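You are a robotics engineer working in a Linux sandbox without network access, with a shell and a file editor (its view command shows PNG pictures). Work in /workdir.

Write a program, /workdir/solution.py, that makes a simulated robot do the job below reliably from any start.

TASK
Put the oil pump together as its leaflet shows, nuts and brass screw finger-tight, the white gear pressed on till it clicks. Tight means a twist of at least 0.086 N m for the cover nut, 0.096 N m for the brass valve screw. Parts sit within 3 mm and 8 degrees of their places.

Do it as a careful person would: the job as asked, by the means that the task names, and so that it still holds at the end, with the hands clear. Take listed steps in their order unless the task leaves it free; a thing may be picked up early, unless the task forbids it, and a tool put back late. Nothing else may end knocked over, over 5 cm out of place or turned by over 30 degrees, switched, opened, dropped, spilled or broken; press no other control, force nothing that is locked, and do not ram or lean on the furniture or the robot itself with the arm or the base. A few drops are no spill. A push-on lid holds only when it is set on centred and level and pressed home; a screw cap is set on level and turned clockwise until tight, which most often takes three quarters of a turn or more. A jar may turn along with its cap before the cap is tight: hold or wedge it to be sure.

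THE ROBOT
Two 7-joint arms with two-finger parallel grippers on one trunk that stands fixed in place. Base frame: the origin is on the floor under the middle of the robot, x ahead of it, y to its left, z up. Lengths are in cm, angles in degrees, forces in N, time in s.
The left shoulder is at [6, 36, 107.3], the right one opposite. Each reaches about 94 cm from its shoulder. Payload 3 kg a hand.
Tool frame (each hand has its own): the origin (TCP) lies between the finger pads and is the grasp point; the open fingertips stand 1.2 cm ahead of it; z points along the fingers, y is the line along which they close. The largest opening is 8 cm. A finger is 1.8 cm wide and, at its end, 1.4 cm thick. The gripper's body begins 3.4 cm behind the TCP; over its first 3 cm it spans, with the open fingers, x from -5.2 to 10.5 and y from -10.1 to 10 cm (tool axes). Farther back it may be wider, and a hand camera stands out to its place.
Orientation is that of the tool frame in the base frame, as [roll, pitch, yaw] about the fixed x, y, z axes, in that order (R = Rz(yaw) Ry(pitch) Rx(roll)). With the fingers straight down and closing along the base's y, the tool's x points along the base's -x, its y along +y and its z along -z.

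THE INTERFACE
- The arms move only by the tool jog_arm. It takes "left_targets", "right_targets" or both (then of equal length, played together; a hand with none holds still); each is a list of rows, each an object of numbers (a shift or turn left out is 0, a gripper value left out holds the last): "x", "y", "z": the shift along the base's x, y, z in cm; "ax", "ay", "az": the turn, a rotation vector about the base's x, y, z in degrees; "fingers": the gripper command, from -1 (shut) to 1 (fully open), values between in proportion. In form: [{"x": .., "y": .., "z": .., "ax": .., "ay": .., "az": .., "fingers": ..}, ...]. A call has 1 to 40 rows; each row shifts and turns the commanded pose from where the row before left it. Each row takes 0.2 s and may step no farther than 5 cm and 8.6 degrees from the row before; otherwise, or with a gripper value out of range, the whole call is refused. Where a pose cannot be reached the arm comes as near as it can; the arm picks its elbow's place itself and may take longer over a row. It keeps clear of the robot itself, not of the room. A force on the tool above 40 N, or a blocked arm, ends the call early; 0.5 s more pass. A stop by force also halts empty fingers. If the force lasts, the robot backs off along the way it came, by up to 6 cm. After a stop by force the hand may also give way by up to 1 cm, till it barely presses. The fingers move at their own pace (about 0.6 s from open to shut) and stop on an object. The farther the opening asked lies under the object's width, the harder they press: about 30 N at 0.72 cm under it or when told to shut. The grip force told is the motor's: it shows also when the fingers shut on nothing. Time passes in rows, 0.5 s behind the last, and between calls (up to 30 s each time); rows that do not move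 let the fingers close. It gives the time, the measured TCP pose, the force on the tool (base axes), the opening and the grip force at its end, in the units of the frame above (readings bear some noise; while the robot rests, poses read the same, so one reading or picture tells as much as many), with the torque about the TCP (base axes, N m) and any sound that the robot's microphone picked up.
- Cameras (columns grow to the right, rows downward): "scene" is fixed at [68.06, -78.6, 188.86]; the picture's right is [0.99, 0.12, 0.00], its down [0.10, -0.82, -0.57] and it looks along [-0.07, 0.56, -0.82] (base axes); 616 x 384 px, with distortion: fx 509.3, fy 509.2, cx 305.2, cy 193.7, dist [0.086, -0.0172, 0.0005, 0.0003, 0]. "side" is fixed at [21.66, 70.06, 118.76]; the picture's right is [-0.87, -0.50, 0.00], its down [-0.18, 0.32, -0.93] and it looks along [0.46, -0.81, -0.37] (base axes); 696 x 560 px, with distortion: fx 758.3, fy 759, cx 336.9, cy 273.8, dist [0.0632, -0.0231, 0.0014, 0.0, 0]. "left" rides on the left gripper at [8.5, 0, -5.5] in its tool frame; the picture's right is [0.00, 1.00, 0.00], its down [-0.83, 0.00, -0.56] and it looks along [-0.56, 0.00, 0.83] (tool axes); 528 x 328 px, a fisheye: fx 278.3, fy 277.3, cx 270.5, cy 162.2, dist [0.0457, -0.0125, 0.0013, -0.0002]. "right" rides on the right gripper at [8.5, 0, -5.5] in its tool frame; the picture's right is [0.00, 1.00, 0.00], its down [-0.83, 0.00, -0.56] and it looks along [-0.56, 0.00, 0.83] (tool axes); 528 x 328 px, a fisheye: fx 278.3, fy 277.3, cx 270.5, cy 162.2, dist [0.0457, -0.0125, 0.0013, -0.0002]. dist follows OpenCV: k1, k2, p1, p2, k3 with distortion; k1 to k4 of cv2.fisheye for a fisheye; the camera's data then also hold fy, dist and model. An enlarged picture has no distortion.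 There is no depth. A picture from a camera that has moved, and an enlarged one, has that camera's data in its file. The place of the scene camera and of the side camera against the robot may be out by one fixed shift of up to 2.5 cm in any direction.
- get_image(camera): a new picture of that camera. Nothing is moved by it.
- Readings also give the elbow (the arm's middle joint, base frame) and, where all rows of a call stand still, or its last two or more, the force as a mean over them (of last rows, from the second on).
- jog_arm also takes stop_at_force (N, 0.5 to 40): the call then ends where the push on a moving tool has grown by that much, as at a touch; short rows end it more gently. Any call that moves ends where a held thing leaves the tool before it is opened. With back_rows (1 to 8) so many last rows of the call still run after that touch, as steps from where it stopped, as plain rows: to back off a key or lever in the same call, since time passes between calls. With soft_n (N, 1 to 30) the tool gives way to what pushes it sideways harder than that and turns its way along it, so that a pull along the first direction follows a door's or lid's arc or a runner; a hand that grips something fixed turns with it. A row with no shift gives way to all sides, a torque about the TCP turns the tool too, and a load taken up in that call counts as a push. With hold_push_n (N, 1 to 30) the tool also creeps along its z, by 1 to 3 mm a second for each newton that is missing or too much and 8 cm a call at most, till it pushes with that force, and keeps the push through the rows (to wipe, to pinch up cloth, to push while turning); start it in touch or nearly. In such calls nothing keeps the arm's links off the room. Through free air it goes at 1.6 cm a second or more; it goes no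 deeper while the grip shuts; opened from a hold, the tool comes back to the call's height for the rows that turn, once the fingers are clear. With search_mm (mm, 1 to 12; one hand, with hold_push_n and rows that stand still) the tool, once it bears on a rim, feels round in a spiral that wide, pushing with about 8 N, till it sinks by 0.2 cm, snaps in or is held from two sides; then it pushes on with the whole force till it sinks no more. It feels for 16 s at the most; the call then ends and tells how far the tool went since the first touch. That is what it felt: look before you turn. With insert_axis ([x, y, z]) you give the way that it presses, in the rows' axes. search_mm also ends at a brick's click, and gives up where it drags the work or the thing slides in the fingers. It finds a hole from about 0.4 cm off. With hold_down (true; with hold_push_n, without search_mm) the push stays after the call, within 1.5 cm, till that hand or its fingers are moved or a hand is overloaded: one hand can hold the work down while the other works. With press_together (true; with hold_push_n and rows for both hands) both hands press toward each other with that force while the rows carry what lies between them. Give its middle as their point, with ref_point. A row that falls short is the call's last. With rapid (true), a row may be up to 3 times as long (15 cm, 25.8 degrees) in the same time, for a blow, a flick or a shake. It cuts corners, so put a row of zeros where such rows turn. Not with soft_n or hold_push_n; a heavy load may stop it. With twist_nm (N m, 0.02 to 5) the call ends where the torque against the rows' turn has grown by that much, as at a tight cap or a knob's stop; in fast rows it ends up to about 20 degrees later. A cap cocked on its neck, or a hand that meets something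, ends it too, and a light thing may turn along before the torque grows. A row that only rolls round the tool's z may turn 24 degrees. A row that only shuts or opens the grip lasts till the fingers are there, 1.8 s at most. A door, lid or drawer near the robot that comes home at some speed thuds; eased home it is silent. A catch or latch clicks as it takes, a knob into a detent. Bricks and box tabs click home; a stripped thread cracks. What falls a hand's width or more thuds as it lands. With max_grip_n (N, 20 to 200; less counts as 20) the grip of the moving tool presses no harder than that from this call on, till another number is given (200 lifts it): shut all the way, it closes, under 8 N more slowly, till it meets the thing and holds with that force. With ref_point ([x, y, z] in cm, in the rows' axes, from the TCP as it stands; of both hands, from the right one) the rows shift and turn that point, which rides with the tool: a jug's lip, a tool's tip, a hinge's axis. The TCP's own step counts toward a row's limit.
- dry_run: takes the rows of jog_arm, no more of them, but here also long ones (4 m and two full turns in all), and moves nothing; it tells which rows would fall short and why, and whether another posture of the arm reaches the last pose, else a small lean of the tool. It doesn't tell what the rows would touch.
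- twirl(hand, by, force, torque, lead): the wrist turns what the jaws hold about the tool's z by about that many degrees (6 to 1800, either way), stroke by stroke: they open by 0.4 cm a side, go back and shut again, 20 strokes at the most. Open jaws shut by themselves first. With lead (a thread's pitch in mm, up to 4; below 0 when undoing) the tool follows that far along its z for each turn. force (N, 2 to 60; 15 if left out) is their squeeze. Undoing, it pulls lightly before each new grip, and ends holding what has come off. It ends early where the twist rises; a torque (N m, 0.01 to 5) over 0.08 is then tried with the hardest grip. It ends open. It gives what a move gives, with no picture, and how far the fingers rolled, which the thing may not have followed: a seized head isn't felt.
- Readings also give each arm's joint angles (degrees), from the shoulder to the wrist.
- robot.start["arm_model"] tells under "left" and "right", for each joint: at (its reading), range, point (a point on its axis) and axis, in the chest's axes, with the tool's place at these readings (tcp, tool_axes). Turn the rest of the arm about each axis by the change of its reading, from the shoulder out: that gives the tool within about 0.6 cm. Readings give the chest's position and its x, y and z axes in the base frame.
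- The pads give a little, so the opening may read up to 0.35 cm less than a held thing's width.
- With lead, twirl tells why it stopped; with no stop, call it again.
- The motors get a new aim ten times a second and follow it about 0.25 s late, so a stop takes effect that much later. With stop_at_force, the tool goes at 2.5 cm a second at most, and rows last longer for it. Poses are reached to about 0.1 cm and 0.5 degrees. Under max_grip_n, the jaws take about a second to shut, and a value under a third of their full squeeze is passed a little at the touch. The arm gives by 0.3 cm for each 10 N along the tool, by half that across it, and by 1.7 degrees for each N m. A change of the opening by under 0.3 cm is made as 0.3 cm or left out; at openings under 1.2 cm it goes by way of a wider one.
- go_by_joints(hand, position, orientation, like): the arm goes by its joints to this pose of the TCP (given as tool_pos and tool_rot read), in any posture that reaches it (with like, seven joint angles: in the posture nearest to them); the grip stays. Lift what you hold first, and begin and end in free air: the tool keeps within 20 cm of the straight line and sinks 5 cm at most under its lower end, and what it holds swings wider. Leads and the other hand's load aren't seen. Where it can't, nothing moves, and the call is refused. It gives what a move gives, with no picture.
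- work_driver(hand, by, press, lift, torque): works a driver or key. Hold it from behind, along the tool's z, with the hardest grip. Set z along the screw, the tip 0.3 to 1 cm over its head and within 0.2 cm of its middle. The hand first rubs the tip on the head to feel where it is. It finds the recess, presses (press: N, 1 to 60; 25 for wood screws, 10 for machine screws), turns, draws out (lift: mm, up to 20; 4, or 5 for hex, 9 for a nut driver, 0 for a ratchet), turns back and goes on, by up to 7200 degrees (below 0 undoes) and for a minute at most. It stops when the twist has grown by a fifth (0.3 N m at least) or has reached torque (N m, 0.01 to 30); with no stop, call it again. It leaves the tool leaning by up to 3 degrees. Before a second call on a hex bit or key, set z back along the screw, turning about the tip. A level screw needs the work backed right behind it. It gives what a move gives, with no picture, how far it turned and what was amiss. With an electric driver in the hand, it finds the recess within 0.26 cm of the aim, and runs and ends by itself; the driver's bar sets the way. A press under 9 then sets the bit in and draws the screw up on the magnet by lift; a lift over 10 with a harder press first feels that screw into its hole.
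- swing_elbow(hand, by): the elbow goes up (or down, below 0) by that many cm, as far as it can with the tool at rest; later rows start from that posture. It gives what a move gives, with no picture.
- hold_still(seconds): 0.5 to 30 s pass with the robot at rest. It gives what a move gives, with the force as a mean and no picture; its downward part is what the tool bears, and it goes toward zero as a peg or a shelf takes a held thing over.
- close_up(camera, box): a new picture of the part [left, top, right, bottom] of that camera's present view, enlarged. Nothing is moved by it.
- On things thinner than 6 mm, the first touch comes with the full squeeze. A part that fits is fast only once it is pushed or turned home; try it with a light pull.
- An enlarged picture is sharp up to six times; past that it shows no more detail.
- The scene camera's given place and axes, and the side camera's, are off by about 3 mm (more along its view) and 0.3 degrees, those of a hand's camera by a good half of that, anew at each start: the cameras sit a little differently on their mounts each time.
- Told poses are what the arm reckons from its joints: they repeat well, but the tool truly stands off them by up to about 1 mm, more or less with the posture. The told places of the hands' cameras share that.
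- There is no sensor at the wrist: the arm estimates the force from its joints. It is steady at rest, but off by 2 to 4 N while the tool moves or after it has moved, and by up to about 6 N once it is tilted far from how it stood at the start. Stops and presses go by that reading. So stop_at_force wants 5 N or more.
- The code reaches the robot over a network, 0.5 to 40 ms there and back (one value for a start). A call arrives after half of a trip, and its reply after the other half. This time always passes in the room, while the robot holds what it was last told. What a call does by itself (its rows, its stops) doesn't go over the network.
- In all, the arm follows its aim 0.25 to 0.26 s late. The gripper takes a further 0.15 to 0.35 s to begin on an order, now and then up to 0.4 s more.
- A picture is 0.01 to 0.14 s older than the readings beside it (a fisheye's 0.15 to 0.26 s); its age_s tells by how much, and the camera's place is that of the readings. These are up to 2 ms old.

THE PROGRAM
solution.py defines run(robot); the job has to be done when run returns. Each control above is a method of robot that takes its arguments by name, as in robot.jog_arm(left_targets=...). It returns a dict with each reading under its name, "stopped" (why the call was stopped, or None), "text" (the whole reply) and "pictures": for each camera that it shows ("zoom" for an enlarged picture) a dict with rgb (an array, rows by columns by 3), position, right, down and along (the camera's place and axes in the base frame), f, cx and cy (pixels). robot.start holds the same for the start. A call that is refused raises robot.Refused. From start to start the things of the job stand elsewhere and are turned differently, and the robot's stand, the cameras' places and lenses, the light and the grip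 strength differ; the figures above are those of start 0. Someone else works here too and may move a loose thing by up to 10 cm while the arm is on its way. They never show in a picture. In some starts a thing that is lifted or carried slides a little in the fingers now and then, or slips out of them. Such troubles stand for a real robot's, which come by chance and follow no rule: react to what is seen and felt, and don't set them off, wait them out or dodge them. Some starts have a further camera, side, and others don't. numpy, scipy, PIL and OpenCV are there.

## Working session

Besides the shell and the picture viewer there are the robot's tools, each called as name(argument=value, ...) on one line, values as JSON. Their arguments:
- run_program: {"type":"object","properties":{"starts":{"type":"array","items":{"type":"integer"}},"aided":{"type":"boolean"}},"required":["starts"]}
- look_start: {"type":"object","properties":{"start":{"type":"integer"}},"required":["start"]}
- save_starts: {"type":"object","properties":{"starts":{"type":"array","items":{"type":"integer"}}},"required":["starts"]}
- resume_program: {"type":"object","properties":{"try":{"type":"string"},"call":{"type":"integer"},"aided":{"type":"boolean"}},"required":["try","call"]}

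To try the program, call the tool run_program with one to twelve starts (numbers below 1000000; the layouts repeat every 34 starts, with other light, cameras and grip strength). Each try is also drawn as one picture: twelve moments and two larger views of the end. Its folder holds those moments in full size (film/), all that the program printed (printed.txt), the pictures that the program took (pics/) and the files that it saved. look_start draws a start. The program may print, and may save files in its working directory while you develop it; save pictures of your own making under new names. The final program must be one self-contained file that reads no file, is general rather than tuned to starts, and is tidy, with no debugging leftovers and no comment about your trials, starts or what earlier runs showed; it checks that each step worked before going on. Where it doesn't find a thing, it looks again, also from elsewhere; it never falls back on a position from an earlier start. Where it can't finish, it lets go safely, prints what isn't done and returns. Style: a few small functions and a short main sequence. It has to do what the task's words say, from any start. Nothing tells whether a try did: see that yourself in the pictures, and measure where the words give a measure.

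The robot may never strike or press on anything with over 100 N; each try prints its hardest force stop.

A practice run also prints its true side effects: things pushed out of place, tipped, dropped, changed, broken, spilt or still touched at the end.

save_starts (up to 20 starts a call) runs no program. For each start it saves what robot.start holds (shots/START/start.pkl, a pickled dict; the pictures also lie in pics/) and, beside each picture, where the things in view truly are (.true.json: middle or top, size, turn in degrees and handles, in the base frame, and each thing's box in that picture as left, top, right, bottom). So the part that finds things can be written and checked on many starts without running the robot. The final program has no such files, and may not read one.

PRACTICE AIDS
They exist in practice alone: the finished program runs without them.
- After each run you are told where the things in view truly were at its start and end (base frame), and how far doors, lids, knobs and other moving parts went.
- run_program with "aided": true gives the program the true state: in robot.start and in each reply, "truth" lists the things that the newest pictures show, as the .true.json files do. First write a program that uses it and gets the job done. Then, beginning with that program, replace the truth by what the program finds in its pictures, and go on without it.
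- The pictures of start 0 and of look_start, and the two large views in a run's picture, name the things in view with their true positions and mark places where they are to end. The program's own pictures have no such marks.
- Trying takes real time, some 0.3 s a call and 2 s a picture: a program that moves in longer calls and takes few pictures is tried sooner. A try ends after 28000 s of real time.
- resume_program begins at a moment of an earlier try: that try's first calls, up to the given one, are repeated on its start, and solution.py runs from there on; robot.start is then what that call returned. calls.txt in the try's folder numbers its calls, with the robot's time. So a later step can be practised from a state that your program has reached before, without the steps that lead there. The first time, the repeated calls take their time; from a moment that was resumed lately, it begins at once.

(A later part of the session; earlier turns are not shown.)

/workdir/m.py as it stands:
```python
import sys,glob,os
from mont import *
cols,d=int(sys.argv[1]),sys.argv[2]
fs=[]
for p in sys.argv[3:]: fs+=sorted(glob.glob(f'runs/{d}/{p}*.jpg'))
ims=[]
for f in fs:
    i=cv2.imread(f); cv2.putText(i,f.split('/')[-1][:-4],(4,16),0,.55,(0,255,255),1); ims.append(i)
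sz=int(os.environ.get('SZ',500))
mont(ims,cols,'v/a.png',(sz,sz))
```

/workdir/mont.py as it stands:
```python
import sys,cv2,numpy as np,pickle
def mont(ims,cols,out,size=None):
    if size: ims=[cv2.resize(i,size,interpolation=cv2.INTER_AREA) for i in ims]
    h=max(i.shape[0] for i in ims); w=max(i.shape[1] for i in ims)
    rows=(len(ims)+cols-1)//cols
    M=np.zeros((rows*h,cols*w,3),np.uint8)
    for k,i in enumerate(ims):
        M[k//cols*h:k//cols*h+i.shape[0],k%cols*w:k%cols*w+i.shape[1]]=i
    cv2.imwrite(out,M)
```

```bash
cd /workdir && cat src/c_parts.py src/c2_list.py src/d_motion.py src/e_bench.py
```

```text
# ---------------------------------------------------------------- the pump's parts (origin: the middle of the foot)

TABLE, MAT = 74., 75.2
POCKET, VALVE, STUDS = (0, .256), (0, -5.), ((-3.6, 0), (3.6, 0))
FLOOR, FLANGE, TOWER, STUD_TOP, SHAFT_TOP = 2.6, 4.02, 5.85, 6.1, 7.45
FLANGE_OUTLINE = hull((0, 0, 2.8), *[(x, -POCKET[1], 1) for x, _ in STUDS])
TEETH = np.interp(np.abs(wrap(np.arange(360), 15)), (2.3, 5.8), (2.5, 2.15))

BODY = Shape(Prism(FLANGE_OUTLINE, 2.55, FLANGE, (0, .06), POCKET), Prism(FLANGE_OUTLINE, 1.2, 2.55, at=POCKET),
             Prism(disc(4.29), FLOOR, FLANGE, (0, .05), POCKET, hole=True), Prism(disc(.8), 1.3, FLOOR, hole=True),
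             *[Prism(disc(.76), FLANGE, STUD_TOP, at=stud) for stud in STUDS],
             Prism(disc(2.4), 1.2, TOWER, (0, .06), VALVE), Prism(disc(1.28), 1.3, TOWER, (0, .1), VALVE, hole=True),
             Prism(slab(1.6, 1.7), 1.2, 3, at=(0, -3.2)), Prism(slab(11.2, 14.6, .8), 0, 1.2, (0, .05), (0, -.8)),
             *[Prism(polygon(6, 1), 1.2, 1.72, at=bolt) for bolt in product((-4.3, 4.3), (-6.8, 5.2))])
OUTER = Shape(Prism(disc(4.2), 0, 1.4, (.04, .04)), Prism(lobed(5, 1.52, .217, -.007), 0, 1.4, (.04, .04), hole=True))
INNER = Shape(Prism(lobed(4, 1.2, .218), 0, 1.4, (.04, .04)), Prism(polygon(4, .89), 0, 1.4, (.04, .04), hole=True),
              spacing=.07)
SHAFT = Shape(Prism(disc(.77), 0, 1.52), Prism(polygon(4, .75), 1.52, 2.93), Prism(disc(1.19), 2.93, 4.85, (.08, .08)),
              Prism(disc(1), 4.85, 6.25, (0, .1)), spacing=.05)
HOLDER = Shape(Prism(disc(2.6), 0, 1, (0, .03)), Prism(disc(1.04), 0, 1, hole=True))
COVER = Shape(Prism(hull((0, 0, 2.7), *[(x, y, 1) for x, y in STUDS]), 0, .9, (.06, .06)),
              Prism(disc(2.4), .9, 1.7, (0, .05)), Prism(disc(1.29), 0, 1.7, (0, .05), hole=True),
              *[Prism(disc(.88), 0, .9, (0, .06), stud, hole=True) for stud in STUDS])
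NUT = Shape(Prism(disc(1.7), 0, .2, (.04, .04)), Prism(polygon(6, 1.3), .2, 1.11, (.05, .06)),
            Prism(disc(.86), 0, 1.11, (.04, .06), hole=True), spacing=.05)
GEAR = Shape(Prism(TEETH, 0, .85), Prism(disc(2.3), .85, 1.38, (0, .04)),
             Prism(disc(1.06), 0, 1.38, (.04, .04), hole=True))
PLUNGER = Shape(Prism(disc(1.2), 0, 1.8, (.1, .1)), spacing=.04)
SPRING = Shape(Prism(disc(1.2), 0, 1.9), Prism(disc(.93), 0, 1.9, hole=True), spacing=.04)
SCREW = Shape(Prism(disc(1.25), 0, .53), Prism(disc(2.1), .53, .73, (.04, .04)),
              Prism(polygon(6, 1.9), .73, 1.85, (.087, .087)), spacing=.05)

PAD = Shape(Prism(slab(20, 62, .3), TABLE - MAT, 0), spacing=.3)
EASEL = Shape(*[Prism(slab(19.3 - .577 * z, 42), z, z + 1.4, at=(9.65 + .289 * z, 0)) for z in range(26)], spacing=5)
PRINT = Shape(lines=np.array([((u, y), (v, w)) for u, v, y, w in
                              [(0, 20, y, y) for y in (-21, -10.1, 0, 10.1, 21)] +
                              [(u, u, -20, 20) for u in (0, 9.55, 18.4)] +
                              [(1.4, 8, y, y) for y in (-10.5, -19.5)] + [(u, u, -10.7, -19.3) for u in (1.2, 8.1)]])
              @ [[.5, 0, .866], [0, 1, 0]] + (0, 0, .4), spacing=.3)


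@dataclass(eq=False)
class Part:
    name: str
    shape: Shape
    period: int                # the turn after which it looks the same; 0 if round
    seat: tuple                # where its foot belongs, in the body's frame
    key: int                   # its heading there, where that matters
    mouth: float               # the height of its foot where it meets its close fit
    entered: float             # the height of its foot when it has been put in
    holds: tuple               # how far down on it the fingertips may reach and its width there, the best first
    flats: int = 0             # the turn from one pair of faces to the next; 0 if it is held by a round part
    waist: float = .7          # where it is held when it lies on its side
    grip: int = 200
    pitch: float = 0
    two_way: bool = False      # either end may be up; such parts drop home by themselves
    tint: str = None
    pose: np.ndarray = None    # as last seen; once fitted, in the body's frame
    view: View = None          # the picture that it was last seen in
    fitted: bool = False

    @property
    def sinks(self):
        """Whether it ends deep in the valve's bore."""
        return self.shape in (PLUNGER, SPRING)

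    @property
    def down(self):
        """Whether, being in its place, it was last seen on its seat."""
        return self.pose[2, 3] < self.seat[2] + (.1 if self.pitch else .13 if self.shape is GEAR else .3)

    def alike(self, T, near):
        """Of all poses in which the part looks as it does in T, the one nearest to another."""
        flips = [np.eye(4)] + [pose(2 * self.shape.middle[2] * UP, (180, 0, 0))] * self.two_way
        return min((T @ flip @ spin(a) for flip in flips for a in range(0, 360, self.period or 2)),
                   key=lambda C: apart(C, near))


def leaflet():
    """The parts in the order of the leaflet's steps."""
    relief = dict(key=None, mouth=TOWER, entered=TOWER - .8, holds=((1, 1.2), (1.35, 1.2)), waist=.9, grip=20)
    return [
        Part('outer rotor', OUTER, 72, (*POCKET, FLOOR), -90, FLANGE, FLANGE - .45, ((.65, 4.2),), two_way=True),
        Part('inner rotor', INNER, 90, (0, 0, FLOOR), 0, FLANGE, FLANGE - .45, ((.65, 2.3),), 90, two_way=True,
             tint='brass'),
        Part('shaft', SHAFT, 90, (0, 0, 1.2), 0, FLANGE, 1.2, ((5.1, 1),), waist=5.5),
        Part('cover', COVER, 180, (0, 0, FLANGE), 0, STUD_TOP, FLANGE, ((1.02, 2.4),)),
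        *[Part('cover nut', NUT, 60, (*stud, 4.91), None, STUD_TOP, 5.65, ((.35, 1.3),), 60, .2, pitch=.125)
          for stud in STUDS],
        Part('drive gear', GEAR, 15, (0, 0, 6.08), None, SHAFT_TOP, 6.3, ((.25, 5), (.95, 2.3))),
        Part('relief plunger', PLUNGER, 0, (*VALVE, 1.4), **relief, two_way=True),
        Part('relief spring', SPRING, 0, (*VALVE, 3.2), **relief, two_way=True, tint='blue'),
        Part('valve screw', SCREW, 60, (*VALVE, 5.28), None, TOWER, 5.78, ((.98, 1.9), (1.3, 1.9)), 60, 1.2, 22, .125,
             tint='brass')]


# ---------------------------------------------------------------- the hands

DOWN = pose(turn=(0, 180, 0))
CAMERA = np.array([[0, -.827, -.5622, 8.5], [1, 0, 0, 0], [0, -.5622, .827, -5.52], [0, 0, 0, 1]])
TIP = 1.15
FINGER_LINES = np.array([((.66, .15, 1.125), (.66, 1.3, 1.125)), ((.87, .95, -.5), (.87, .95, .65)),
                         ((-.8, .83, -.58), (.8, .83, -.58)), ((-.87, .1, -.57), (-.87, .7, -.57)),
                         ((.87, 1.435, -.5), (.87, 1.435, .65))])


class Trouble(Exception):
    """A step did not go as it should."""


def tool_at(point, yaw, lean=0):
    """The tool pointing down. At yaw 0 its camera is on the robot's side; lean tips the fingers away from it."""
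    return pose(point) @ spin(yaw) @ DOWN @ pose(turn=(0, -lean, 0))


def viewpoint(eye, yaw=0, lean=-5):
    """The tool's pose that has its camera at the eye."""
    return tool_at(eye, yaw, lean) @ pose(-CAMERA[:3, 3])


def glide(A, B, step):
    """Tool poses from A (left out) to B, a step apart, whose yaw never goes round by the back."""
    def numbers(T):
        yaw = heading(T @ DOWN)
        return np.r_[T[:3, 3], turn_between(spin(yaw) @ DOWN, T), yaw]
    start, change = numbers(A), numbers(B) - numbers(A)
    count = int(max(np.linalg.norm(change[:3]) / step, (np.linalg.norm(change[3:6]) + abs(change[6])) / 8)) + 1
    return [pose(n[:3], n[3:6]) @ spin(n[6]) @ DOWN for n in np.linspace(start, start + change, count + 1)[1:]]


def jaws(width):
    """The fingers at this opening and the palm, as far as they hide things from the hand's camera."""
    return Shape(*[Prism(slab(1.8, thick), z0, z1, at=(0, side * (width + thick) / 2)) for side in (1, -1)
                   for thick, z0, z1 in ((1.45, -.6, TIP), (2.1, -2, -.6), (2.8, -3.4, -2))],
                 Prism(slab(4.2, 20), -5, -3.3), spacing=.5)


class Hand:
    def __init__(self, robot, side):
        self.robot, self.side, self.sign = robot, side, 1 if side == 'left' else -1
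        self.rest()
        self.aim, self.mount = self.pose, CAMERA
        self.lens = robot.get_image(camera=side)['pictures'][side]
        self.shoulder, self.home = np.array((6, 36 * self.sign, 107.3)), tool_at((42, 45 * self.sign, 105), 0)

    def take(self, reply):
        at, angles, self.width = (reply[f'{self.side}_{name}'] for name in ('tool_pos', 'tool_rot', 'gripper_width'))
        self.pose = pose(at, Rotation.from_euler('xyz', angles, True).as_rotvec(True))
        self.reply = reply

    def spare(self, tools):
        """By how much the arm could stretch beyond these poses; below zero also where the wrist can't turn so."""
        out = tools[..., :3, 3] - 20.7 * tools[..., :3, 2] - self.shoulder
        along = (out * tools[..., :3, 2]).sum(-1)
        spare = 71.9 - np.hypot(along, np.sqrt((out ** 2).sum(-1) - along ** 2) - 8.8)
        yaw = heading(tools @ DOWN)
        roll = self.sign * (yaw - np.degrees(np.arctan2(out[..., 1], out[..., 0])))
        return np.where((roll > -170) & (roll < 108) & (np.abs(yaw) < 170), spare, -9)

    def jog(self, rows, **options):
        self.take(self.robot.jog_arm(**{self.side + '_targets': rows}, **options))
        return not self.reply['stopped']

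    def rest(self):
        self.take(self.robot.hold_still(seconds=.5))

    def raise_elbow(self):
        """Keeps the elbow from drifting round, move by move, till a joint is at its end."""
        if abs(self.reply[f'{self.side}_joint angles'][2]) > 22:
            self.take(self.robot.swing_elbow(hand=self.side, by=20))
            self.aim = self.pose

    def move(self, *stops, step=3, free=True, opening=None, **options):
        """Sets the fingers to the opening, goes by way of the stops and tells whether nothing stopped it. In free air
        it starts from where it is and comes to rest; in touch it starts from where it was told to be."""
        path = [self.pose if free else self.aim]
        for stop in stops:
            path += glide(path[-1], stop, step)
        path += path[-1:] * 2 * free
        rows = [dict(zip(('x', 'y', 'z', 'ax', 'ay', 'az'), np.r_[B[:3, 3] - A[:3, 3], turn_between(A, B)].tolist()))
                for A, B in zip(path, path[1:])]
        if opening is not None:
            rows.insert(0, {'fingers': min(opening, 8) / 4 - 1})
        done = all(self.jog(rows[first:first + 40], **options) for first in range(0, len(rows), 40))
        self.aim = path[-1] if done else self.pose
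        return done

    def go(self, *stops, **options):
        """A move that nothing should stop."""
        if not self.move(*stops, **options):
            raise Trouble(f'the {self.side} hand was stopped: {self.reply["stopped"]}')

    def fingers(self, opening, **options):
        self.move(free=False, opening=opening, **options)

    def settle(self, goal, within):
        """Goes to a nearby pose exactly. The arm moves in whole millimetres, so each try comes in from above."""
        for _ in range(4):
            miss = self.pose[:3, 3] - goal[:3, 3]
            if np.hypot(*miss[:2]) < within and abs(miss[2]) < .1 and np.linalg.norm(turn_between(self.pose, goal)) < .6:
                break
            self.go(*[raised(goal, .3)] * bool(miss[2] < .25), goal, step=.8)
        if apart(self.pose, goal) > .3:
            raise Trouble(f'the {self.side} hand falls short of its goal')
        self.aim = self.pose

    def look(self, point, radius, covers=()):
        """An enlarged picture of what lies within the radius of the point."""
        camera, lens = self.pose @ self.mount, self.lens
        p = carry(inv(camera), point)
        off = np.arctan2(np.hypot(*p[:2]), p[2])
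        middle = (lens['cx'], lens['cy']) + lens['f'] * off * (1 + lens['dist'][0] * off ** 2) * unit(p[:2])
        half = max(lens['f'] * radius / np.linalg.norm(p), 44)
        size = np.array(lens['rgb'].shape[1::-1])
        box = np.r_[(middle - half).clip(0, size - 30), (middle + half).clip(30, size)].astype(int).tolist()
        picture = self.robot.close_up(camera=self.side, box=box)['pictures']['zoom']
        return View(picture, camera, [(jaws(self.width), self.pose), *covers])

    def calibrate(self):
        """Finds how the camera really sits, from where it sees the open fingers."""
        views = [self.look(carry(self.pose, (0, side * 4.7, .3)), 2.2) for side in (-1, 1)]
        lines = [(line + (0, self.width / 2, 0)) * (1, side, 1) for line in FINGER_LINES for side in (1, -1)]
        for view in views:
            view.covers = []
        seen = refine(Shape(lines=lines, spacing=.03), self.pose, views, (.25, .25, .25, .2, .2, .2), .2, self.pose)
        self.mount = inv(seen) @ self.pose @ self.mount


# ---------------------------------------------------------------- what is where on the bench

FLAT = (.5, .5, .03, .2, .2, 8)
LYING = (.3, .3, .03, 3, 3, 3)
LOOSE = (.3, .3, .3, 12, 12, 12)


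def lay(shape, T, view, level):
    """Shifts the shape along the line of sight till its lowest point is at that level."""
    middle, low = carry(T, shape.middle), carry(T, shape.rims[:, :3])[:, 2].min()
    return pose(view.point(view.pixels(middle), middle[2] + level - low) - middle) @ T


def attitudes(part, tipped):
    """The ways that the part may be turned: standing, or else tipped in any direction."""
    if not tipped:
        return [spin(a) for a in range(0, part.period or 1, 6)]
    return [spin(toward) @ pose(turn=(0, down, 0)) @ spin(a) for down in range(15, 91 if part.two_way else 181, 15)
            for toward in np.linspace(0, 360, int(22 * np.sin(np.radians(down))) + 1, endpoint=False)
            for a in range(0, part.period or 1, 15)]


class Bench:
    def __init__(self):
        self.parts, self.fixtures = leaflet(), []
        self.mat = self.body = self.easel = None
        self.first = None    # where the body was first seen

    def locate(self, view):
        """Finds the green mat, the pump's body on it and the leaflet behind it; tells whether all are in sight."""
        points = lattice(np.arange(35, 105, .25), np.arange(-70, 70, .25), MAT)[:, :, 0]
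        r, g, b = np.moveaxis(cv2.blur(view.sample(view.rgb, points), (3, 3)) + 1., 2, 0)
        green = cv2.morphologyEx(np.uint8((g > 1.2 * r) & (g > 1.1 * b)), cv2.MORPH_OPEN, np.ones((3, 3)))
        _, labels, stats, _ = cv2.connectedComponentsWithStats(green)
        stats[0, cv2.CC_STAT_AREA] = 0
        region = points[labels == stats[:, cv2.CC_STAT_AREA].argmax()]
        middle, _, angle = cv2.minAreaRect(np.float32(region[:, :2]))
        slack = (1, 1, *FLAT[2:])
        mat_seen, mat = best_fit(PAD, [pose((*middle, MAT), (0, 0, wrap(angle, 90)))], [view], slack, .6)
        covered = PAD.contains(carry(inv(mat), points.reshape(-1, 3)), .1).reshape(green.shape) & (green == 0)
        widest = points.reshape(-1, 3)[cv2.distanceTransform(np.uint8(covered), cv2.DIST_L2, 3).argmax()]
        guesses = search(BODY, [pose(widest) @ spin(a) for a in range(0, 360, 6)], view, 4, .3)
        body_seen, body = best_fit(BODY, guesses[:3], [view], slack, .4)
        guesses = [mat @ pose((11, y, TABLE - MAT), (0, 0, a)) for y in range(-12, 13, 4) for a in (-4, 0, 4)]
        easel_seen, easel = best_fit(PRINT, search(PRINT, guesses, view, 2.5, .3)[:3], [view], slack, .4)
        found = min(mat_seen, body_seen, easel_seen) > .3
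        if found:
            self.mat, self.body, self.easel = mat, body, easel
            self.first = body[:3, 3] if self.first is None else self.first
        return found

    def place(self, part):
        return self.body @ part.pose if part.fitted else part.pose

    def things(self, *left_out):
        """The shapes and poses of all that is known; the mat, the leaflet and the body come first."""
        return [(PAD, self.mat), (EASEL, self.easel), (BODY, self.body)] + self.fixtures + [
            (p.shape, self.place(p)) for p in self.parts if p.pose is not None and p not in left_out]

    def adjust(self, view):
        """Corrects the places of the mat and the leaflet by a closer picture."""
        covers = view.covers
        view.covers = [cover for cover in covers if cover[0] not in (PAD, EASEL)]
        self.mat, self.easel = (refine(shape, T, [view], (.4, .4, .01, .05, .05, .4), .25)
                                for shape, T in ((PAD, self.mat), (PRINT, self.easel)))
        view.covers = covers

    def find_body(self, views, left_out=None, coarse=.2):
        """Fits the body, with the parts that are in it, to a picture; to two from different places also in height."""
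        members = [(BODY, np.eye(4))] + [(p.shape, p.pose) for p in self.parts if p.fitted and p is not left_out]
        for view in views:
            view.covers = [(shape, T) for shape, T in view.covers
                           if not any(shape is s and apart(T, self.body @ C) < 1.5 for s, C in members)]
        pump = Assembly(members)
        body = refine(pump, self.body, views, (.5, .5, .15 if views[1:] else .01, .2, .2, 3), coarse)
        body = refine(pump, body, views[:1], (.1, .1, .03, .2, .2, 1), .08)
        if agreement(pump, body, views[0]) < .4:
            raise Trouble('the pump body is not where it was')
        self.body = body

    def spots(self, view, near, span):
        """The places between two y where the picture shows something that is not known yet, the clearest first."""
        points = carry(self.mat, lattice(np.arange(-12.4, 28, .2), np.arange(-48, 48, .2), .05)[:, :, 0])
        bare = np.uint8(view.sees(points.reshape(-1, 3)).reshape(points.shape[:2]))
        strength = view.sample(view.corners(.35 * view.scale(near)), points) * cv2.erode(bare, np.ones((9, 9)))
        peak = (strength == cv2.dilate(strength, np.ones((7, 7)))) & (strength > .2)
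        peak &= (points[..., 1] > span[0]) & (points[..., 1] < span[1])
        spots = []
        for point in points[peak][np.argsort(-strength[peak])]:
            if all(np.linalg.norm(point - other) > 2.1 for other in spots):
                spots.append(point)
        return spots[:24]

    def perches(self, view):
        """Places on the near side of the pump where a dropped part may have come to lie."""
        top = carry(self.body, [(-2, 0, 0), (2, 0, 0)])
        top[:, 2] = Relief(self.things()).height(top) + .05
        plate = carry(self.body, lattice((-4, 0, 4), (-6, -2.6, .8, 4.4), 1.25).reshape(-1, 3))
        points = np.r_[top, plate[(plate[:, 1] - self.body[1, 3]) * (view.eye[1] - self.body[1, 3]) > 0]]
        return list(points[view.sees(points)])

    def possible(self, part, T):
        """Whether the part could be there: on the table or the mat, and not inside anything."""
        middle, points = carry(T, part.shape.middle), carry(T, part.shape.rims[::5, :3])
        within = np.concatenate([middle + share * (points - middle) for share in (.9, .5)])
        inside = [shape.contains(carry(inv(C), within), -.25 if shape is PAD else 0).mean()
                  for shape, C in self.things(part) if shape not in (EASEL, HOLDER)]
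        over_mat = PAD.contains(carry(inv(self.mat), [middle]) * (1, 1, 0), .3)[0]
        return max(inside) < .03 and (over_mat or points[:, 2].min() < MAT - .5)

    def match(self, part, view, spot, tipped):
        """How well the part fits what the picture shows near the spot, and in which pose."""
        shape, blur = part.shape, .06 + .02 * part.shape.size
        view.covers[1:] = self.things(part)
        levels = (TABLE, MAT) if spot[2] < MAT + .5 else (spot[2] - .05,)
        poses = [lay(shape, pose(spot) @ R @ pose(-shape.middle), view, levels[-1]) for R in attitudes(part, tipped)]
        guesses = search(shape, poses, view, 1.5 + .45 * shape.size, blur, view.covers[3:])
        fits = [(0, None)]
        for T, level in product(guesses[:10 if tipped else 2], levels):
            for slack in (LOOSE, LOOSE, LYING) if tipped else (FLAT,):
                T = refine(shape, lay(shape, T, view, level), [view], slack, 1.5 * blur if slack != LYING else .05)
                score = agreement(shape, T, view)
                if score < .2:
                    break
            if score > .3 and not tipped:
                score, T = best_fit(shape, [T], [view], FLAT, .04)
                if shape is SHAFT:
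                    score = max(score - .12, (score + best_fit(HOLDER, [T], [view], FLAT)[0]) / 2)
            shown = view.sees(view.edges(shape, T, whole=True)[0]).mean()
            if shown > .45 and view.tint(shape, T) == part.tint and self.possible(part, T):
                fits.append((score - .1 * (1 - shown), T))
        return max(fits, key=lambda fit: fit[0])

    def candidates(self, part, pictures, tipped):
        """The part's fits to close pictures of spots, each with its score and picture, the best first."""
        fits = []
        for view, spot in pictures:
            view.covers[1:] = self.things(part)
            if view.sees(spot[None])[0] and all(fit[0] < .65 for fit in fits):
                fits.append((*self.match(part, view, spot, tipped), view))
        return sorted((fit for fit in fits if fit[0] > .33), key=lambda fit: -fit[0])
```

```bash
cd /workdir && cat src/f_plan.py src/t_dev.py; cat sm.sh lg.sh mv.sh
```

```text
# ---------------------------------------------------------------- choosing grasps that leave room for the hand

PLAY = .7    # how much wider than a part the fingers open
PALM = np.array([(x, y, z) for x, z in ((-2, -3.4), (0, -3.4), (2, -3.4), (-2.2, -7), (2.2, -7), (-3, -14), (3, -14))
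                 for y in np.linspace(-10, 10, 14)] +
                [(x, y, z) for x, z in ((-5.2, -7.7), (-5.2, -4.2), (-3.5, -4.2)) for y in (-1.6, 0, 1.6)] +
                [(x, y, z) for x, z in ((6.9, -6.2), (8.2, -4.4), (9.4, -5.3), (10.5, -6.3)) for y in (-1.2, 0, 1.2)] +
                [(4, 0, -8.6), (5.5, 0, -7.8)] + [(*4.8 * ray, z) for ray in RAYS[::30] for z in range(-12, -30, -4)])
OFFSETS = 0, -.35, .35, -.65, .65    # of the part from the middle of the pads


def finger_points(width):
    """Points on the fingers, from where they hold that width to where they have let it go."""
    layers = (TIP, .66, 1.4), (.65, .88, 1.44), (-.6, .88, 1.44), (-1.6, .9, 2.1), (-2.6, 1, 2.7)
    return np.array([(x, side * y, z) for z, half, thick in layers for x in np.linspace(-half, half, 4)
                     for y in np.linspace(width / 2, (width + PLAY) / 2 + thick, 4) for side in (1, -1)])


class Relief:
    """How high things stand at each place on the bench, in cells of a millimetre."""

    def __init__(self, things):
        self.origin = things[0][1][:2, 3] - (40, 70)
        heights = np.full((800, 1400), TABLE, np.float32)
        blocks = [carry(T, np.concatenate([np.c_[p.outline, np.full(360, z)] for z in (p.z0, p.z1)]))
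                  for shape, T in things for p in shape.prisms if not p.hole]
        for block in sorted(blocks, key=lambda block: block[:, 2].max()):
            cv2.fillConvexPoly(heights, cv2.convexHull(np.stack(self.cells(block)[::-1], 1)), block[:, 2].max())
        self.heights = {0: heights}
        self.room = cv2.distanceTransform(np.uint8(np.abs(heights - MAT) < .3), cv2.DIST_L2, 3) / 10

    def cells(self, points):
        return tuple(np.int32((points[..., k] - self.origin[k]) * 10 + .5).clip(0, n - 1)
                     for k, n in enumerate((800, 1400)))

    def height(self, points):
        return self.heights[0][self.cells(points)]

    def gap(self, points, mm):
        """How far the lowest of each set of points is above all that stands within so many millimetres."""
        if mm not in self.heights:
            kernel = cv2.getStructuringElement(cv2.MORPH_ELLIPSE, (2 * mm + 1, 2 * mm + 1))
            self.heights[mm] = cv2.dilate(self.heights[0], kernel)
        return (points[..., 2] - self.heights[mm][self.cells(points)]).min(-1)


def grip(hold, yaw, lean, offset=0, roll=0):
    """The tool's pose in the frame of a standing part, with the lowest edge of the fingertips at the hold."""
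    height = hold + .66 * abs(np.sin(np.radians(lean))) + 2 * abs(np.sin(np.radians(roll)))
    return tool_at((0, 0, height), yaw, lean) @ pose(turn=(roll, 0, 0)) @ pose((offset, 0, -TIP))


def grasps(part):
    """Groups of tool poses in the part's frame, each with its width between the fingers and a cost for each pose."""
    across, _, along = np.ptp(part.shape.box, axis=0)
    kinds = [(hold, width, part.flats or 10, 2 * rank) for rank, (hold, width) in enumerate(part.holds)]
    for hold, width, every, cost in kinds + [(part.holds[0][0], 1.2 * part.holds[0][1], 10, 7)] * bool(part.flats):
        ways = np.array(list(product(range(part.flats // 2, 360, every), range(-40, 41, 5), OFFSETS)))
        yield np.array([grip(hold, *way) for way in ways]), width, cost + 14 * ways[:, 2] ** 2
    if tilt(part.pose) > 35:
        level = np.degrees(np.arctan2(part.pose[2, 1], part.pose[2, 0]))
        ways = np.array(list(product((0, 180), (0, -12, 12), range(-180, 180, 5), (.15, .4, .7), OFFSETS)))
        yield (np.array([tool_at((0, 0, part.waist), level + side + roll, lean) @ pose((offset, 0, deep - TIP))
                         for side, roll, lean, deep, offset in ways]), across, 7 + np.abs(ways) @ (0, .2, 0, -4, 5))
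        yield np.array([pose(part.shape.middle) @ spin(a) @ pose(turn=(90, 0, 0)) @ pose((0, 0, -.7))
                        for a in range(0, 360, 10)]), along, np.full(36, 8.)


@dataclass
class Plan:
    cost: float = np.inf
    hand: Hand = None
    grasp: np.ndarray = None   # the tool's pose in the part's frame
    width: float = 0
    goal: np.ndarray = None    # the part's pose: at its seat in the body's frame, or set down on the mat
    direct: bool = False       # the goal is the seat


class Planner:
    """Weighs ways to handle one part. With whim, it strays from the best ones, so that a new try differs."""

    def __init__(self, bench, part, hands, whim=0):
        self.bench, self.part, self.hands, self.whim = bench, part, hands, whim
        self.relief, self.margin = Relief(bench.things(part)), 7

    def effort(self, tools, width):
        """For each hand, the cost of each of these poses; infinite where it has no room or can't reach."""
        fingers, gap = carry(tools, finger_points(width)), self.relief.gap
        cost = tilt(tools @ DOWN) / 10 + np.abs(heading(tools @ DOWN)) / 60 + 3 * (gap(fingers, 4) < .1)
        cost[(gap(fingers, 1) < .1) | (gap(carry(tools, PALM), self.margin) < self.margin / 18)] = np.inf
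        spare = np.array([hand.spare(tools) for hand in self.hands])
        return cost + np.where(spare > self.margin / 10, 8 / (1 + spare.clip(0)), np.inf) + self.whim * np.random.rand(*spare.shape)

    def allows(self, plan):
        """Whether the grasp still has room, now that the part has been seen better."""
        self.margin = 2
        return np.isfinite(self.effort(self.part.pose @ plan.grasp[None], plan.width)[self.hands.index(plan.hand), 0])

    def seats(self, tools, width):
        """The ways to put the part in: the grasps that they suit, the part's poses, and the costs."""
        part = self.part
        for angle in range(0, 360, 10) if part.key is None else range(part.key, part.key + 360, part.period):
            seat = pose(part.seat) @ spin(angle)
            entered = self.bench.body @ raised(seat, part.entered - part.seat[2])
            costs = [self.effort(entered @ spin(-turn) @ tools, width) for turn in ((0, 30) if part.pitch else (0,))]
            yield np.arange(len(tools)), np.tile(seat, (len(tools), 1, 1)), np.max(costs, 0)

    def free_places(self):
        """The two places on each half of the mat where the part has the most room."""
        places = []
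        for side, rows in product((1, -1), ((10, 13, 16), (19, 22, 25))):
            points = carry(self.bench.mat, lattice((-6, -4, -2, 0), np.array(rows) * side, 0).reshape(-1, 3))
            room = self.relief.room[self.relief.cells(points)]
            if room.max() > self.part.shape.size / 2 + 1:
                places.append(points[room.argmax()])
        return places

    def rests(self, tools, width):
        """The ways to set the part down: upright if it can be, else lying with its top toward the robot."""
        shape = self.part.shape
        for place, yaw, lean in product(self.free_places(), range(-135, 136, 45), range(-45, 36, 10)):
            poses = tool_at((0, 0, 0), yaw, lean) @ inv(tools)
            off = np.minimum(tilt(poses), 180 - tilt(poses)) if self.part.two_way else tilt(poses)
            which = np.flatnonzero((off < 21) | (np.abs(off - 90) < 16))
            if len(which):
                poses, off = poses[which], off[which]
                poses[:, :3, 3] += place - carry(poses, [shape.middle])[:, 0]
                poses[:, 2, 3] += MAT - carry(poses, shape.rims[::4, :3])[..., 2].min(1)
                lying = 40 + np.abs(off - 90) / 5 + 10 * poses[:, 0, 2]
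                yield which, poses, self.effort(poses @ tools[which], width) + np.where(off < 21, off / 4, lying)

    def cheapest(self, groups, direct):
        best = Plan()
        for tools, width, costs in groups:
            hopeful = costs.min(0) < best.cost
            tools, costs = tools[hopeful], costs[:, hopeful]
            for which, goals, more in (self.seats if direct else self.rests)(tools, width) if len(tools) else ():
                total = costs[:, which] + more
                h, k = np.unravel_index(total.argmin(), total.shape)
                if total[h, k] < best.cost:
                    best = Plan(total[h, k], self.hands[h], tools[which[k]], width, goals[k], direct)
        return best

    def fetch(self):
        """A grasp that takes the part to its seat or, failing that, to a better place on the mat."""
        for self.margin in (7, 3):
            groups = []
            for tools, width, costs in grasps(self.part):
                costs = costs + self.effort(self.part.pose @ tools, width)
                usable = np.isfinite(costs).any(0)
                if usable.any() and width + PLAY < 8:
                    groups.append((tools[usable], width, costs[:, usable]))
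            plan = self.cheapest(groups, True)
            if not plan.hand or (plan.cost > 15 and tilt(self.part.pose) > 35):
                plan = min(plan, self.cheapest(groups, False), key=lambda plan: plan.cost)
            if plan.hand:
                return plan
        raise Trouble(f'there is no way to take the {self.part.name}')

    def strokes(self):
        """A hand, its grasp (at yaw 0) and the yaws between which it can turn a nut or screw."""
        yaws, best = np.arange(165, -166, -5), (np.inf,)
        turns = pose(carry(self.bench.body, self.part.seat)) @ np.array([spin(yaw) for yaw in yaws])
        for (rank, (hold, width)), lean, roll in product(enumerate(self.part.holds), range(-10, 36, 5), (0, -3, 3)):
            grasp = pose((.018 * lean, 0, 0)) @ grip(hold, 0, lean, 0, roll)    # with both ends of the flats on the pads
            costs = self.effort(turns @ grasp, width) + 4 * rank + abs(roll)
            for span, cost in ((140, 2), (80, 4), (65, 20)):
                worst = np.lib.stride_tricks.sliding_window_view(costs, span // 5 + 1, 1).max(2) + cost
                h, k = np.unravel_index(worst.argmin(), worst.shape)
                if worst[h, k] < best[0]:
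                    best = worst[h, k], self.hands[h], grasp, yaws[k], yaws[k] - span
        if len(best) == 1:
            raise Trouble(f'there is no room to turn the {self.part.name}')
        return best[1:]


import pickle, time, re, os, traceback, functools
np.set_printoptions(precision=3, suppress=True, linewidth=200)
LOG=open('log.txt','w',buffering=1); ST=dict(n=0,t=0,k=0,depth=0,last=None,t0=time.time())
RESUME=None
_print=print
def print(*a,**k):
    if k or 'done' in a[0] or 'assembled' in a[0] or 'Error' in a[0]: _print(*a,**k)
    else: log('SAYS',a[0][:150])
def log(*a): print('#%d t%.0f r%.0f'%(ST['n'],ST['t'],time.time()-ST['t0']),' '*ST['depth'],*a,file=LOG)
def P(T): return 'None' if T is None else '%s h%.1f t%.1f'%(T[:3,3].round(2),heading(T),tilt(T))
def PT(T): return '%s y%.0f l%.0f'%(T[:3,3].round(2),heading(T@DOWN),tilt(T@DOWN))
def keep(view,name,items=(),raw=True):
    im=view.rgb[:,:,::-1].copy()
    for (shape,T),col in zip(items,((0,0,255),(255,0,255),(0,255,255))*9):
        if T is None: continue
        cov=view.covers; view.covers=[c for c in cov if c[0] is not shape]
        for u in view.edges(shape,T)[1]: cv2.circle(im,tuple(np.rint(u*8).astype(int).tolist()),4,col,-1,cv2.LINE_AA,3)
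        view.covers=cov
    ST['k']+=1; f='%04d_%d_%s'%(ST['n'],ST['k'],name.replace(' ','_'))
    cv2.imwrite(f+'.jpg',im)
    pickle.dump(dict(png=cv2.imencode('.png',view.rgb)[1],f=view.f,cx=view.centre[0],cy=view.centre[1],camera=view.camera,poses=[T for s,T in items],tool=view.covers[0][1] if view.covers else None),open(f+'.pkl','wb'))
class Spy:
    def __init__(s,robot): s.r=robot; s.start=robot.start; s.Refused=robot.Refused
    def __getattr__(s,name):
        def call(**k):
            r=getattr(s.r,name)(**k); ST['n']+=1; ST['t']=r.get('t',ST['t'])
            extra=[l for l in r['text'].split('\n') if not re.match(r'(t|left_|right_|chest)[a-z_ ]*:',l) and l.strip() and 'joints allow' not in l]
            if name not in('close_up','get_image'):
                h='left' if 'left_targets' in k else 'right'
                line=' '.join(map(str,(name,h[0],len(k.get(h+'_targets',())),{a:b for a,b in k.items() if 'targets' not in a},r.get(h+'_tool_pos'),r.get(h+'_tool_rot'),'F',r.get(h+'_wrist_force'),'T',r.get(h+'_torque'),'w',r.get(h+'_gripper_width'),r.get(h+'_joint angles'),extra)))
                print('#%d t%.1f'%(ST['n'],ST['t']),line,file=CALLS)
                if extra and any('stops so far' not in e for e in extra): log('   !',name,r.get(h+'_tool_pos'),r.get(h+'_wrist_force'),[re.sub('; the commanded.*|the force on the tool changed by as much as was asked','',e) for e in extra])
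            return r
        return call
CALLS=open('moves.txt','w',buffering=1)
def trace(cls,name,after=None,before=None):
    f=getattr(cls,name)
    def g(self,*a,**k):
        pre=before(self,*a) if before else None
        ST['depth']+=1
        try: r=f(self,*a,**k)
        except Trouble as e:
            if not hasattr(e,'seen'):
                e.seen=1; log('TROUBLE in',name,e)
                if ST['last']: keep(ST['last'],'trouble')
            raise
        finally: ST['depth']-=1
        if after: after(self,r,pre,*a)
        return r
    setattr(cls,name,g)
def _last(self,r,pre,*a): ST['last']=r
trace(Hand,'look',_last)
_agreement=agreement; SC={}
def agreement(shape,T,v):
    a=_agreement(shape,T,v); k=id(shape) if isinstance(shape,Shape) else 0
    SC[k]=(v,max(a,SC[k][1]) if k in SC and SC[k][0] is v else a); return a
def _ag(shape,T,v): return '%.2f'%SC[id(shape) if shape is not BODY else 0][1]
def _ag0(shape,T,v):
    cov=v.covers; v.covers=[c for c in cov if c[0] is not shape]; a=agreement(shape,T,v); v.covers=cov; return '%.2f'%a
trace(Hand,'calibrate',lambda s,r,p:log('mount',s.side,(s.mount@inv(CAMERA))[:3,3],turn_between(CAMERA,s.mount)))
trace(Scout,'survey',lambda s,r,p:[log('found',q.name,P(q.pose),q.pose is not None and (keep(q.view,'found',[(q.shape,q.pose)]) or _ag0(q.shape,q.pose,q.view))) for q in s.bench.parts if not q.fitted],lambda s:log('survey'))
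trace(Scout,'overview',lambda s,r,p:log('overview',P(s.bench.body)))
trace(Scout,'second_look',lambda s,r,p,part,T,v:(log('second',part.name,P(T),'>',P(r[1]),'%.2f'%r[0]),keep(r[2],'second',[(part.shape,r[1])])))
trace(Scout,'inspect',lambda s,r,p,part:(log('inspect',part.name,P(part.pose),part.pose[:3,3]-p[:3,3],r,_ag(part.shape,part.pose,part.view)),keep(part.view,'inspect',[(part.shape,part.pose)])),lambda s,part:part.pose)
trace(Planner,'fetch',lambda s,r,p:log('plan %.1f'%r.cost,r.hand.side,'direct' if r.direct else 'STAGE t%.0f'%tilt(r.goal),'w%.1f'%r.width,PT(s.part.pose@r.grasp),'>',PT((s.bench.body@r.goal if r.direct else r.goal)@r.grasp),'margin',s.margin))
trace(Planner,'strokes',lambda s,r,p:log('strokes',r[0].side,PT(r[1]),r[2:]))
trace(Fitter,'grasp',lambda s,r,p,part,plan:(log('grasped w',s.hand.width,'two-view',part.pose[:3,3]-p[:3,3],_ag(part.shape,part.pose,ST['last'])),keep(ST['last'],'grasp',[(part.shape,part.pose)])),lambda s,part,plan:part.pose)
trace(Fitter,'watch',lambda s,r,p,*a:(log('watch held',s.held[:3,3]-p[0][:3,3],turn_between(p[0],s.held).round(1),_ag(s.load.shape,s.hand.pose@s.held,r),'body',P(s.bench.body),s.bench.body[:3,3]-p[1][:3,3],_ag(BODY,s.bench.body,r)),keep(r,'watch',[(s.load.shape,s.hand.pose@s.held),(BODY,s.bench.body)])),lambda s,*a:(s.held,s.bench.body))
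trace(Fitter,'lower',lambda s,r,p,d:log('lower %.2f short %.2f'%(d,r),'foot',P(inv(s.bench.body)@s.hand.pose@s.held),s.hand.reply[s.hand.side+'_wrist_force']))
trace(Fitter,'press',lambda s,r,p,part:log('pressed',P(inv(s.bench.body)@s.hand.pose@s.held)))
trace(Fitter,'resists',lambda s,r,p,part,a:log('TIGHT' if r else 'free',P(part.pose),'%.0f'%a,s.hand.width,s.hand.reply[s.hand.side+'_torque']))
trace(Fitter,'measure',lambda s,r,p,part,*a:(log('measure %.2f h%.0f > %.2f h%.0f'%(p[0][2,3],heading(p[0]),part.pose[2,3],heading(part.pose)),r[1],_ag(part.shape,s.bench.place(part),r[0]),'body',(s.bench.body[:3,3]-p[1][:3,3]).round(2),'%.1f'%heading(s.bench.body)),keep(r[0],'measure',[(part.shape,s.bench.place(part)),(BODY,s.bench.body)])),lambda s,part,*a:(part.pose,s.bench.body))
trace(Bench,'locate',lambda s,r,p,v:(log('locate',r,P(s.mat),P(s.body),P(s.easel)),keep(v,'wide',[(PAD,s.mat),(BODY,s.body),(PRINT,s.easel)])))
trace(Bench,'adjust',lambda s,r,p,v:max(apart(p[0],s.mat),apart(p[1],s.easel))>.12 and log('adjust',P(s.mat),P(s.easel)),lambda s,v:(s.mat,s.easel))
trace(Scout,'scan',lambda s,r,p,*a:keep(r[0],'scan'))
def _snap(s,part):
    b=s.bench; log('==== step',b.parts.index(part),part.name,'tries',s.tries)
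    pickle.dump(dict(n=ST['n'],mat=b.mat,body=b.body,easel=b.easel,fix=[T for _,T in b.fixtures],parts=[(q.pose,q.fitted,q.view and (dict(rgb=q.view.rgb,f=q.view.f,cx=q.view.centre[0],cy=q.view.centre[1]),q.view.camera) if q.pose is not None and tilt(q.pose)>4 else None) for q in b.parts],mounts=[h.mount for h in s.hands],hand=s.hands.index(s.hand),step=b.parts.index(part)),open('state_%d.pkl'%ST['n'],'wb'))
trace(Fitter,'fit',None,_snap)
trace(Fitter,'recover',None,lambda s,part:log('RECOVER',s.load and s.load.name,s.hand.width))
trace(Fitter,'draw_near',lambda s,r,p,q:log('draw',P(p),'>',P(s.bench.body)),lambda s,q:s.bench.body); trace(Fitter,'confirm',lambda s,r,p,q:log('CONFIRM',r,P(q.pose))); trace(Fitter,'check'); trace(Fitter,'tighten'); trace(Fitter,'put_in'); trace(Fitter,'take'); trace(Fitter,'set_down',lambda s,r,p,g:log('set down',P(g)))
def _resume(s,robot):
    d=pickle.load(open(RESUME,'rb')); s.hands=[Hand(robot,x) for x in('left','right')]; s.hand=s.hands[d['hand']]; s.load=s.held=None; s.tries=0; s.mishaps=(Trouble,robot.Refused)
    b=s.bench=Bench(); b.mat,b.body,b.easel=d['mat'],d['body'],d['easel']; b.fixtures=[(HOLDER,T) for T in d['fix']]; b.first=b.body[:3,3]
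    for h,m in zip(s.hands,d['mounts']): h.mount=m
    for q,(T,f,v) in zip(b.parts,d['parts']): q.pose,q.fitted,q.view=T,f,v and View(*v)
    f=Fitter.complete; Fitter.complete=lambda s,part: f(s,part) if b.parts.index(part)>=d['step'] else True
QUICK=False
if QUICK:
    _m,_t,_c=Fitter.turn,Fitter.tighten,Fitter.check
    class _Done(Exception): pass
    def _turn(s,part,*a,**k):
        _m(s,part,*a,**k); part.n=getattr(part,'n',0)+1
        if part.n>3: raise _Done
    def _tighten(s,part):
        try: _t(s,part)
        except _Done: s.let_go()
    Fitter.turn,Fitter.tighten,Fitter.check=_turn,_tighten,lambda s,part: s.measure(part) if part.pitch else _c(s,part)
_run=run
def run(robot):
    if RESUME: Scout.__init__=_resume; ST['n']=int(RESUME.split('_')[-1][:-4])
    try: _run(Spy(robot))
    except Exception: log(traceback.format_exc()); print(traceback.format_exc()[-700:])
    import resource; log('END',resource.getrusage(0).ru_maxrss//1000,'MB cpu',int(time.process_time()))
#!/bin/bash
for d in /workdir/runs/$1_*; do echo "== $(basename $d)"; /workdir/lg.sh $(basename $d) | grep "TROUBLE\|STAGE\|RECOVER\|margin 3\|short [1-9]\|END\|Error\| ! .*\(reach\|heard: [^s]\)" ; done
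#!/bin/bash
# lg.sh DIR [from to] : brief log;  ALL=1 for all lines
awk -v a=${2:-0} -v b=${3:-99999} -v all=${ALL:-0} '{n=substr($1,2)+0} n<a||n>b||/swing_elbow|SAYS|RECOVER None|adjust |locate T|overview|mount/{next} all==1||/TROUBLE|left the tool/||!/watch held|  found |  inspect |grasped w|measure [0-9]|free |stopped in row/' /workdir/runs/$1/log.txt | sed -E 's/np.int64//g; s/ +/ /g; s/ r[0-9]+ / /; s/; the commanded.*//; s/, .stops so far.*//' | cut -c1-${W:-170}
#!/bin/bash
awk -v a=$2 -v b=$3 '{n=substr($1,2)+0} n>=a&&n<=b' /workdir/runs/$1/moves.txt | sed -E "s/jog_arm //; s/'stop_at_force'/saf/; s/\[[-0-9., ]*\] \[\]$//; s/, /,/g" | cut -c1-${W:-150}
```

```bash
cd /workdir && cat src/t8.py; ls runs/030_start36 | head -60; SZ=450 python3 m.py 3 030_start36 0597 0641 0644 0647 0668 0671
```

```text
def _fit(s,part):
    b=s.bench
    if part.sinks:
        old=part.pose,part.view; part.pose,part.fitted=pose((*part.seat[:2],part.entered)),True
        log('EMPTY'); s.confirm(part); (part.pose,part.view),part.fitted=old,False
    _fit0(s,part)
    if part.sinks: log('FULL'); part.pose=pose((*part.seat[:2],part.entered)); s.confirm(part); part.pose=pose(part.seat)
_fit0=Fitter.fit; Fitter.fit=_fit
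0597_1_measure.jpg
0597_1_measure.pkl
0600_2_inspect.jpg
0600_2_inspect.pkl
0606_3_grasp.jpg
0606_3_grasp.pkl
0608_4_watch.jpg
0608_4_watch.pkl
0610_5_watch.jpg
0610_5_watch.pkl
0612_6_watch.jpg
0612_6_watch.pkl
0618_7_watch.jpg
0618_7_watch.pkl
0620_8_watch.jpg
0620_8_watch.pkl
0622_9_watch.jpg
0622_9_watch.pkl
0631_10_watch.jpg
0631_10_watch.pkl
0633_11_watch.jpg
0633_11_watch.pkl
0635_12_watch.jpg
0635_12_watch.pkl
0641_13_measure.jpg
0641_13_measure.pkl
0644_14_measure.jpg
0644_14_measure.pkl
0647_15_measure.jpg
0647_15_measure.pkl
0650_16_inspect.jpg
0650_16_inspect.pkl
0655_17_grasp.jpg
0655_17_grasp.pkl
0657_18_watch.jpg
0657_18_watch.pkl
0659_19_watch.jpg
0659_19_watch.pkl
0661_20_watch.jpg
0661_20_watch.pkl
0668_21_measure.jpg
0668_21_measure.pkl
0671_22_measure.jpg
0671_22_measure.pkl
0674_23_inspect.jpg
0674_23_inspect.pkl
0680_24_grasp.jpg
0680_24_grasp.pkl
0684_25_watch.jpg
0684_25_watch.pkl
0686_26_watch.jpg
0686_26_watch.pkl
0688_27_watch.jpg
0688_27_watch.pkl
0706_28_wide.jpg
0706_28_wide.pkl
0709_29_scan.jpg
0709_29_scan.pkl
0713_30_measure.jpg
0713_30_measure.pkl
```

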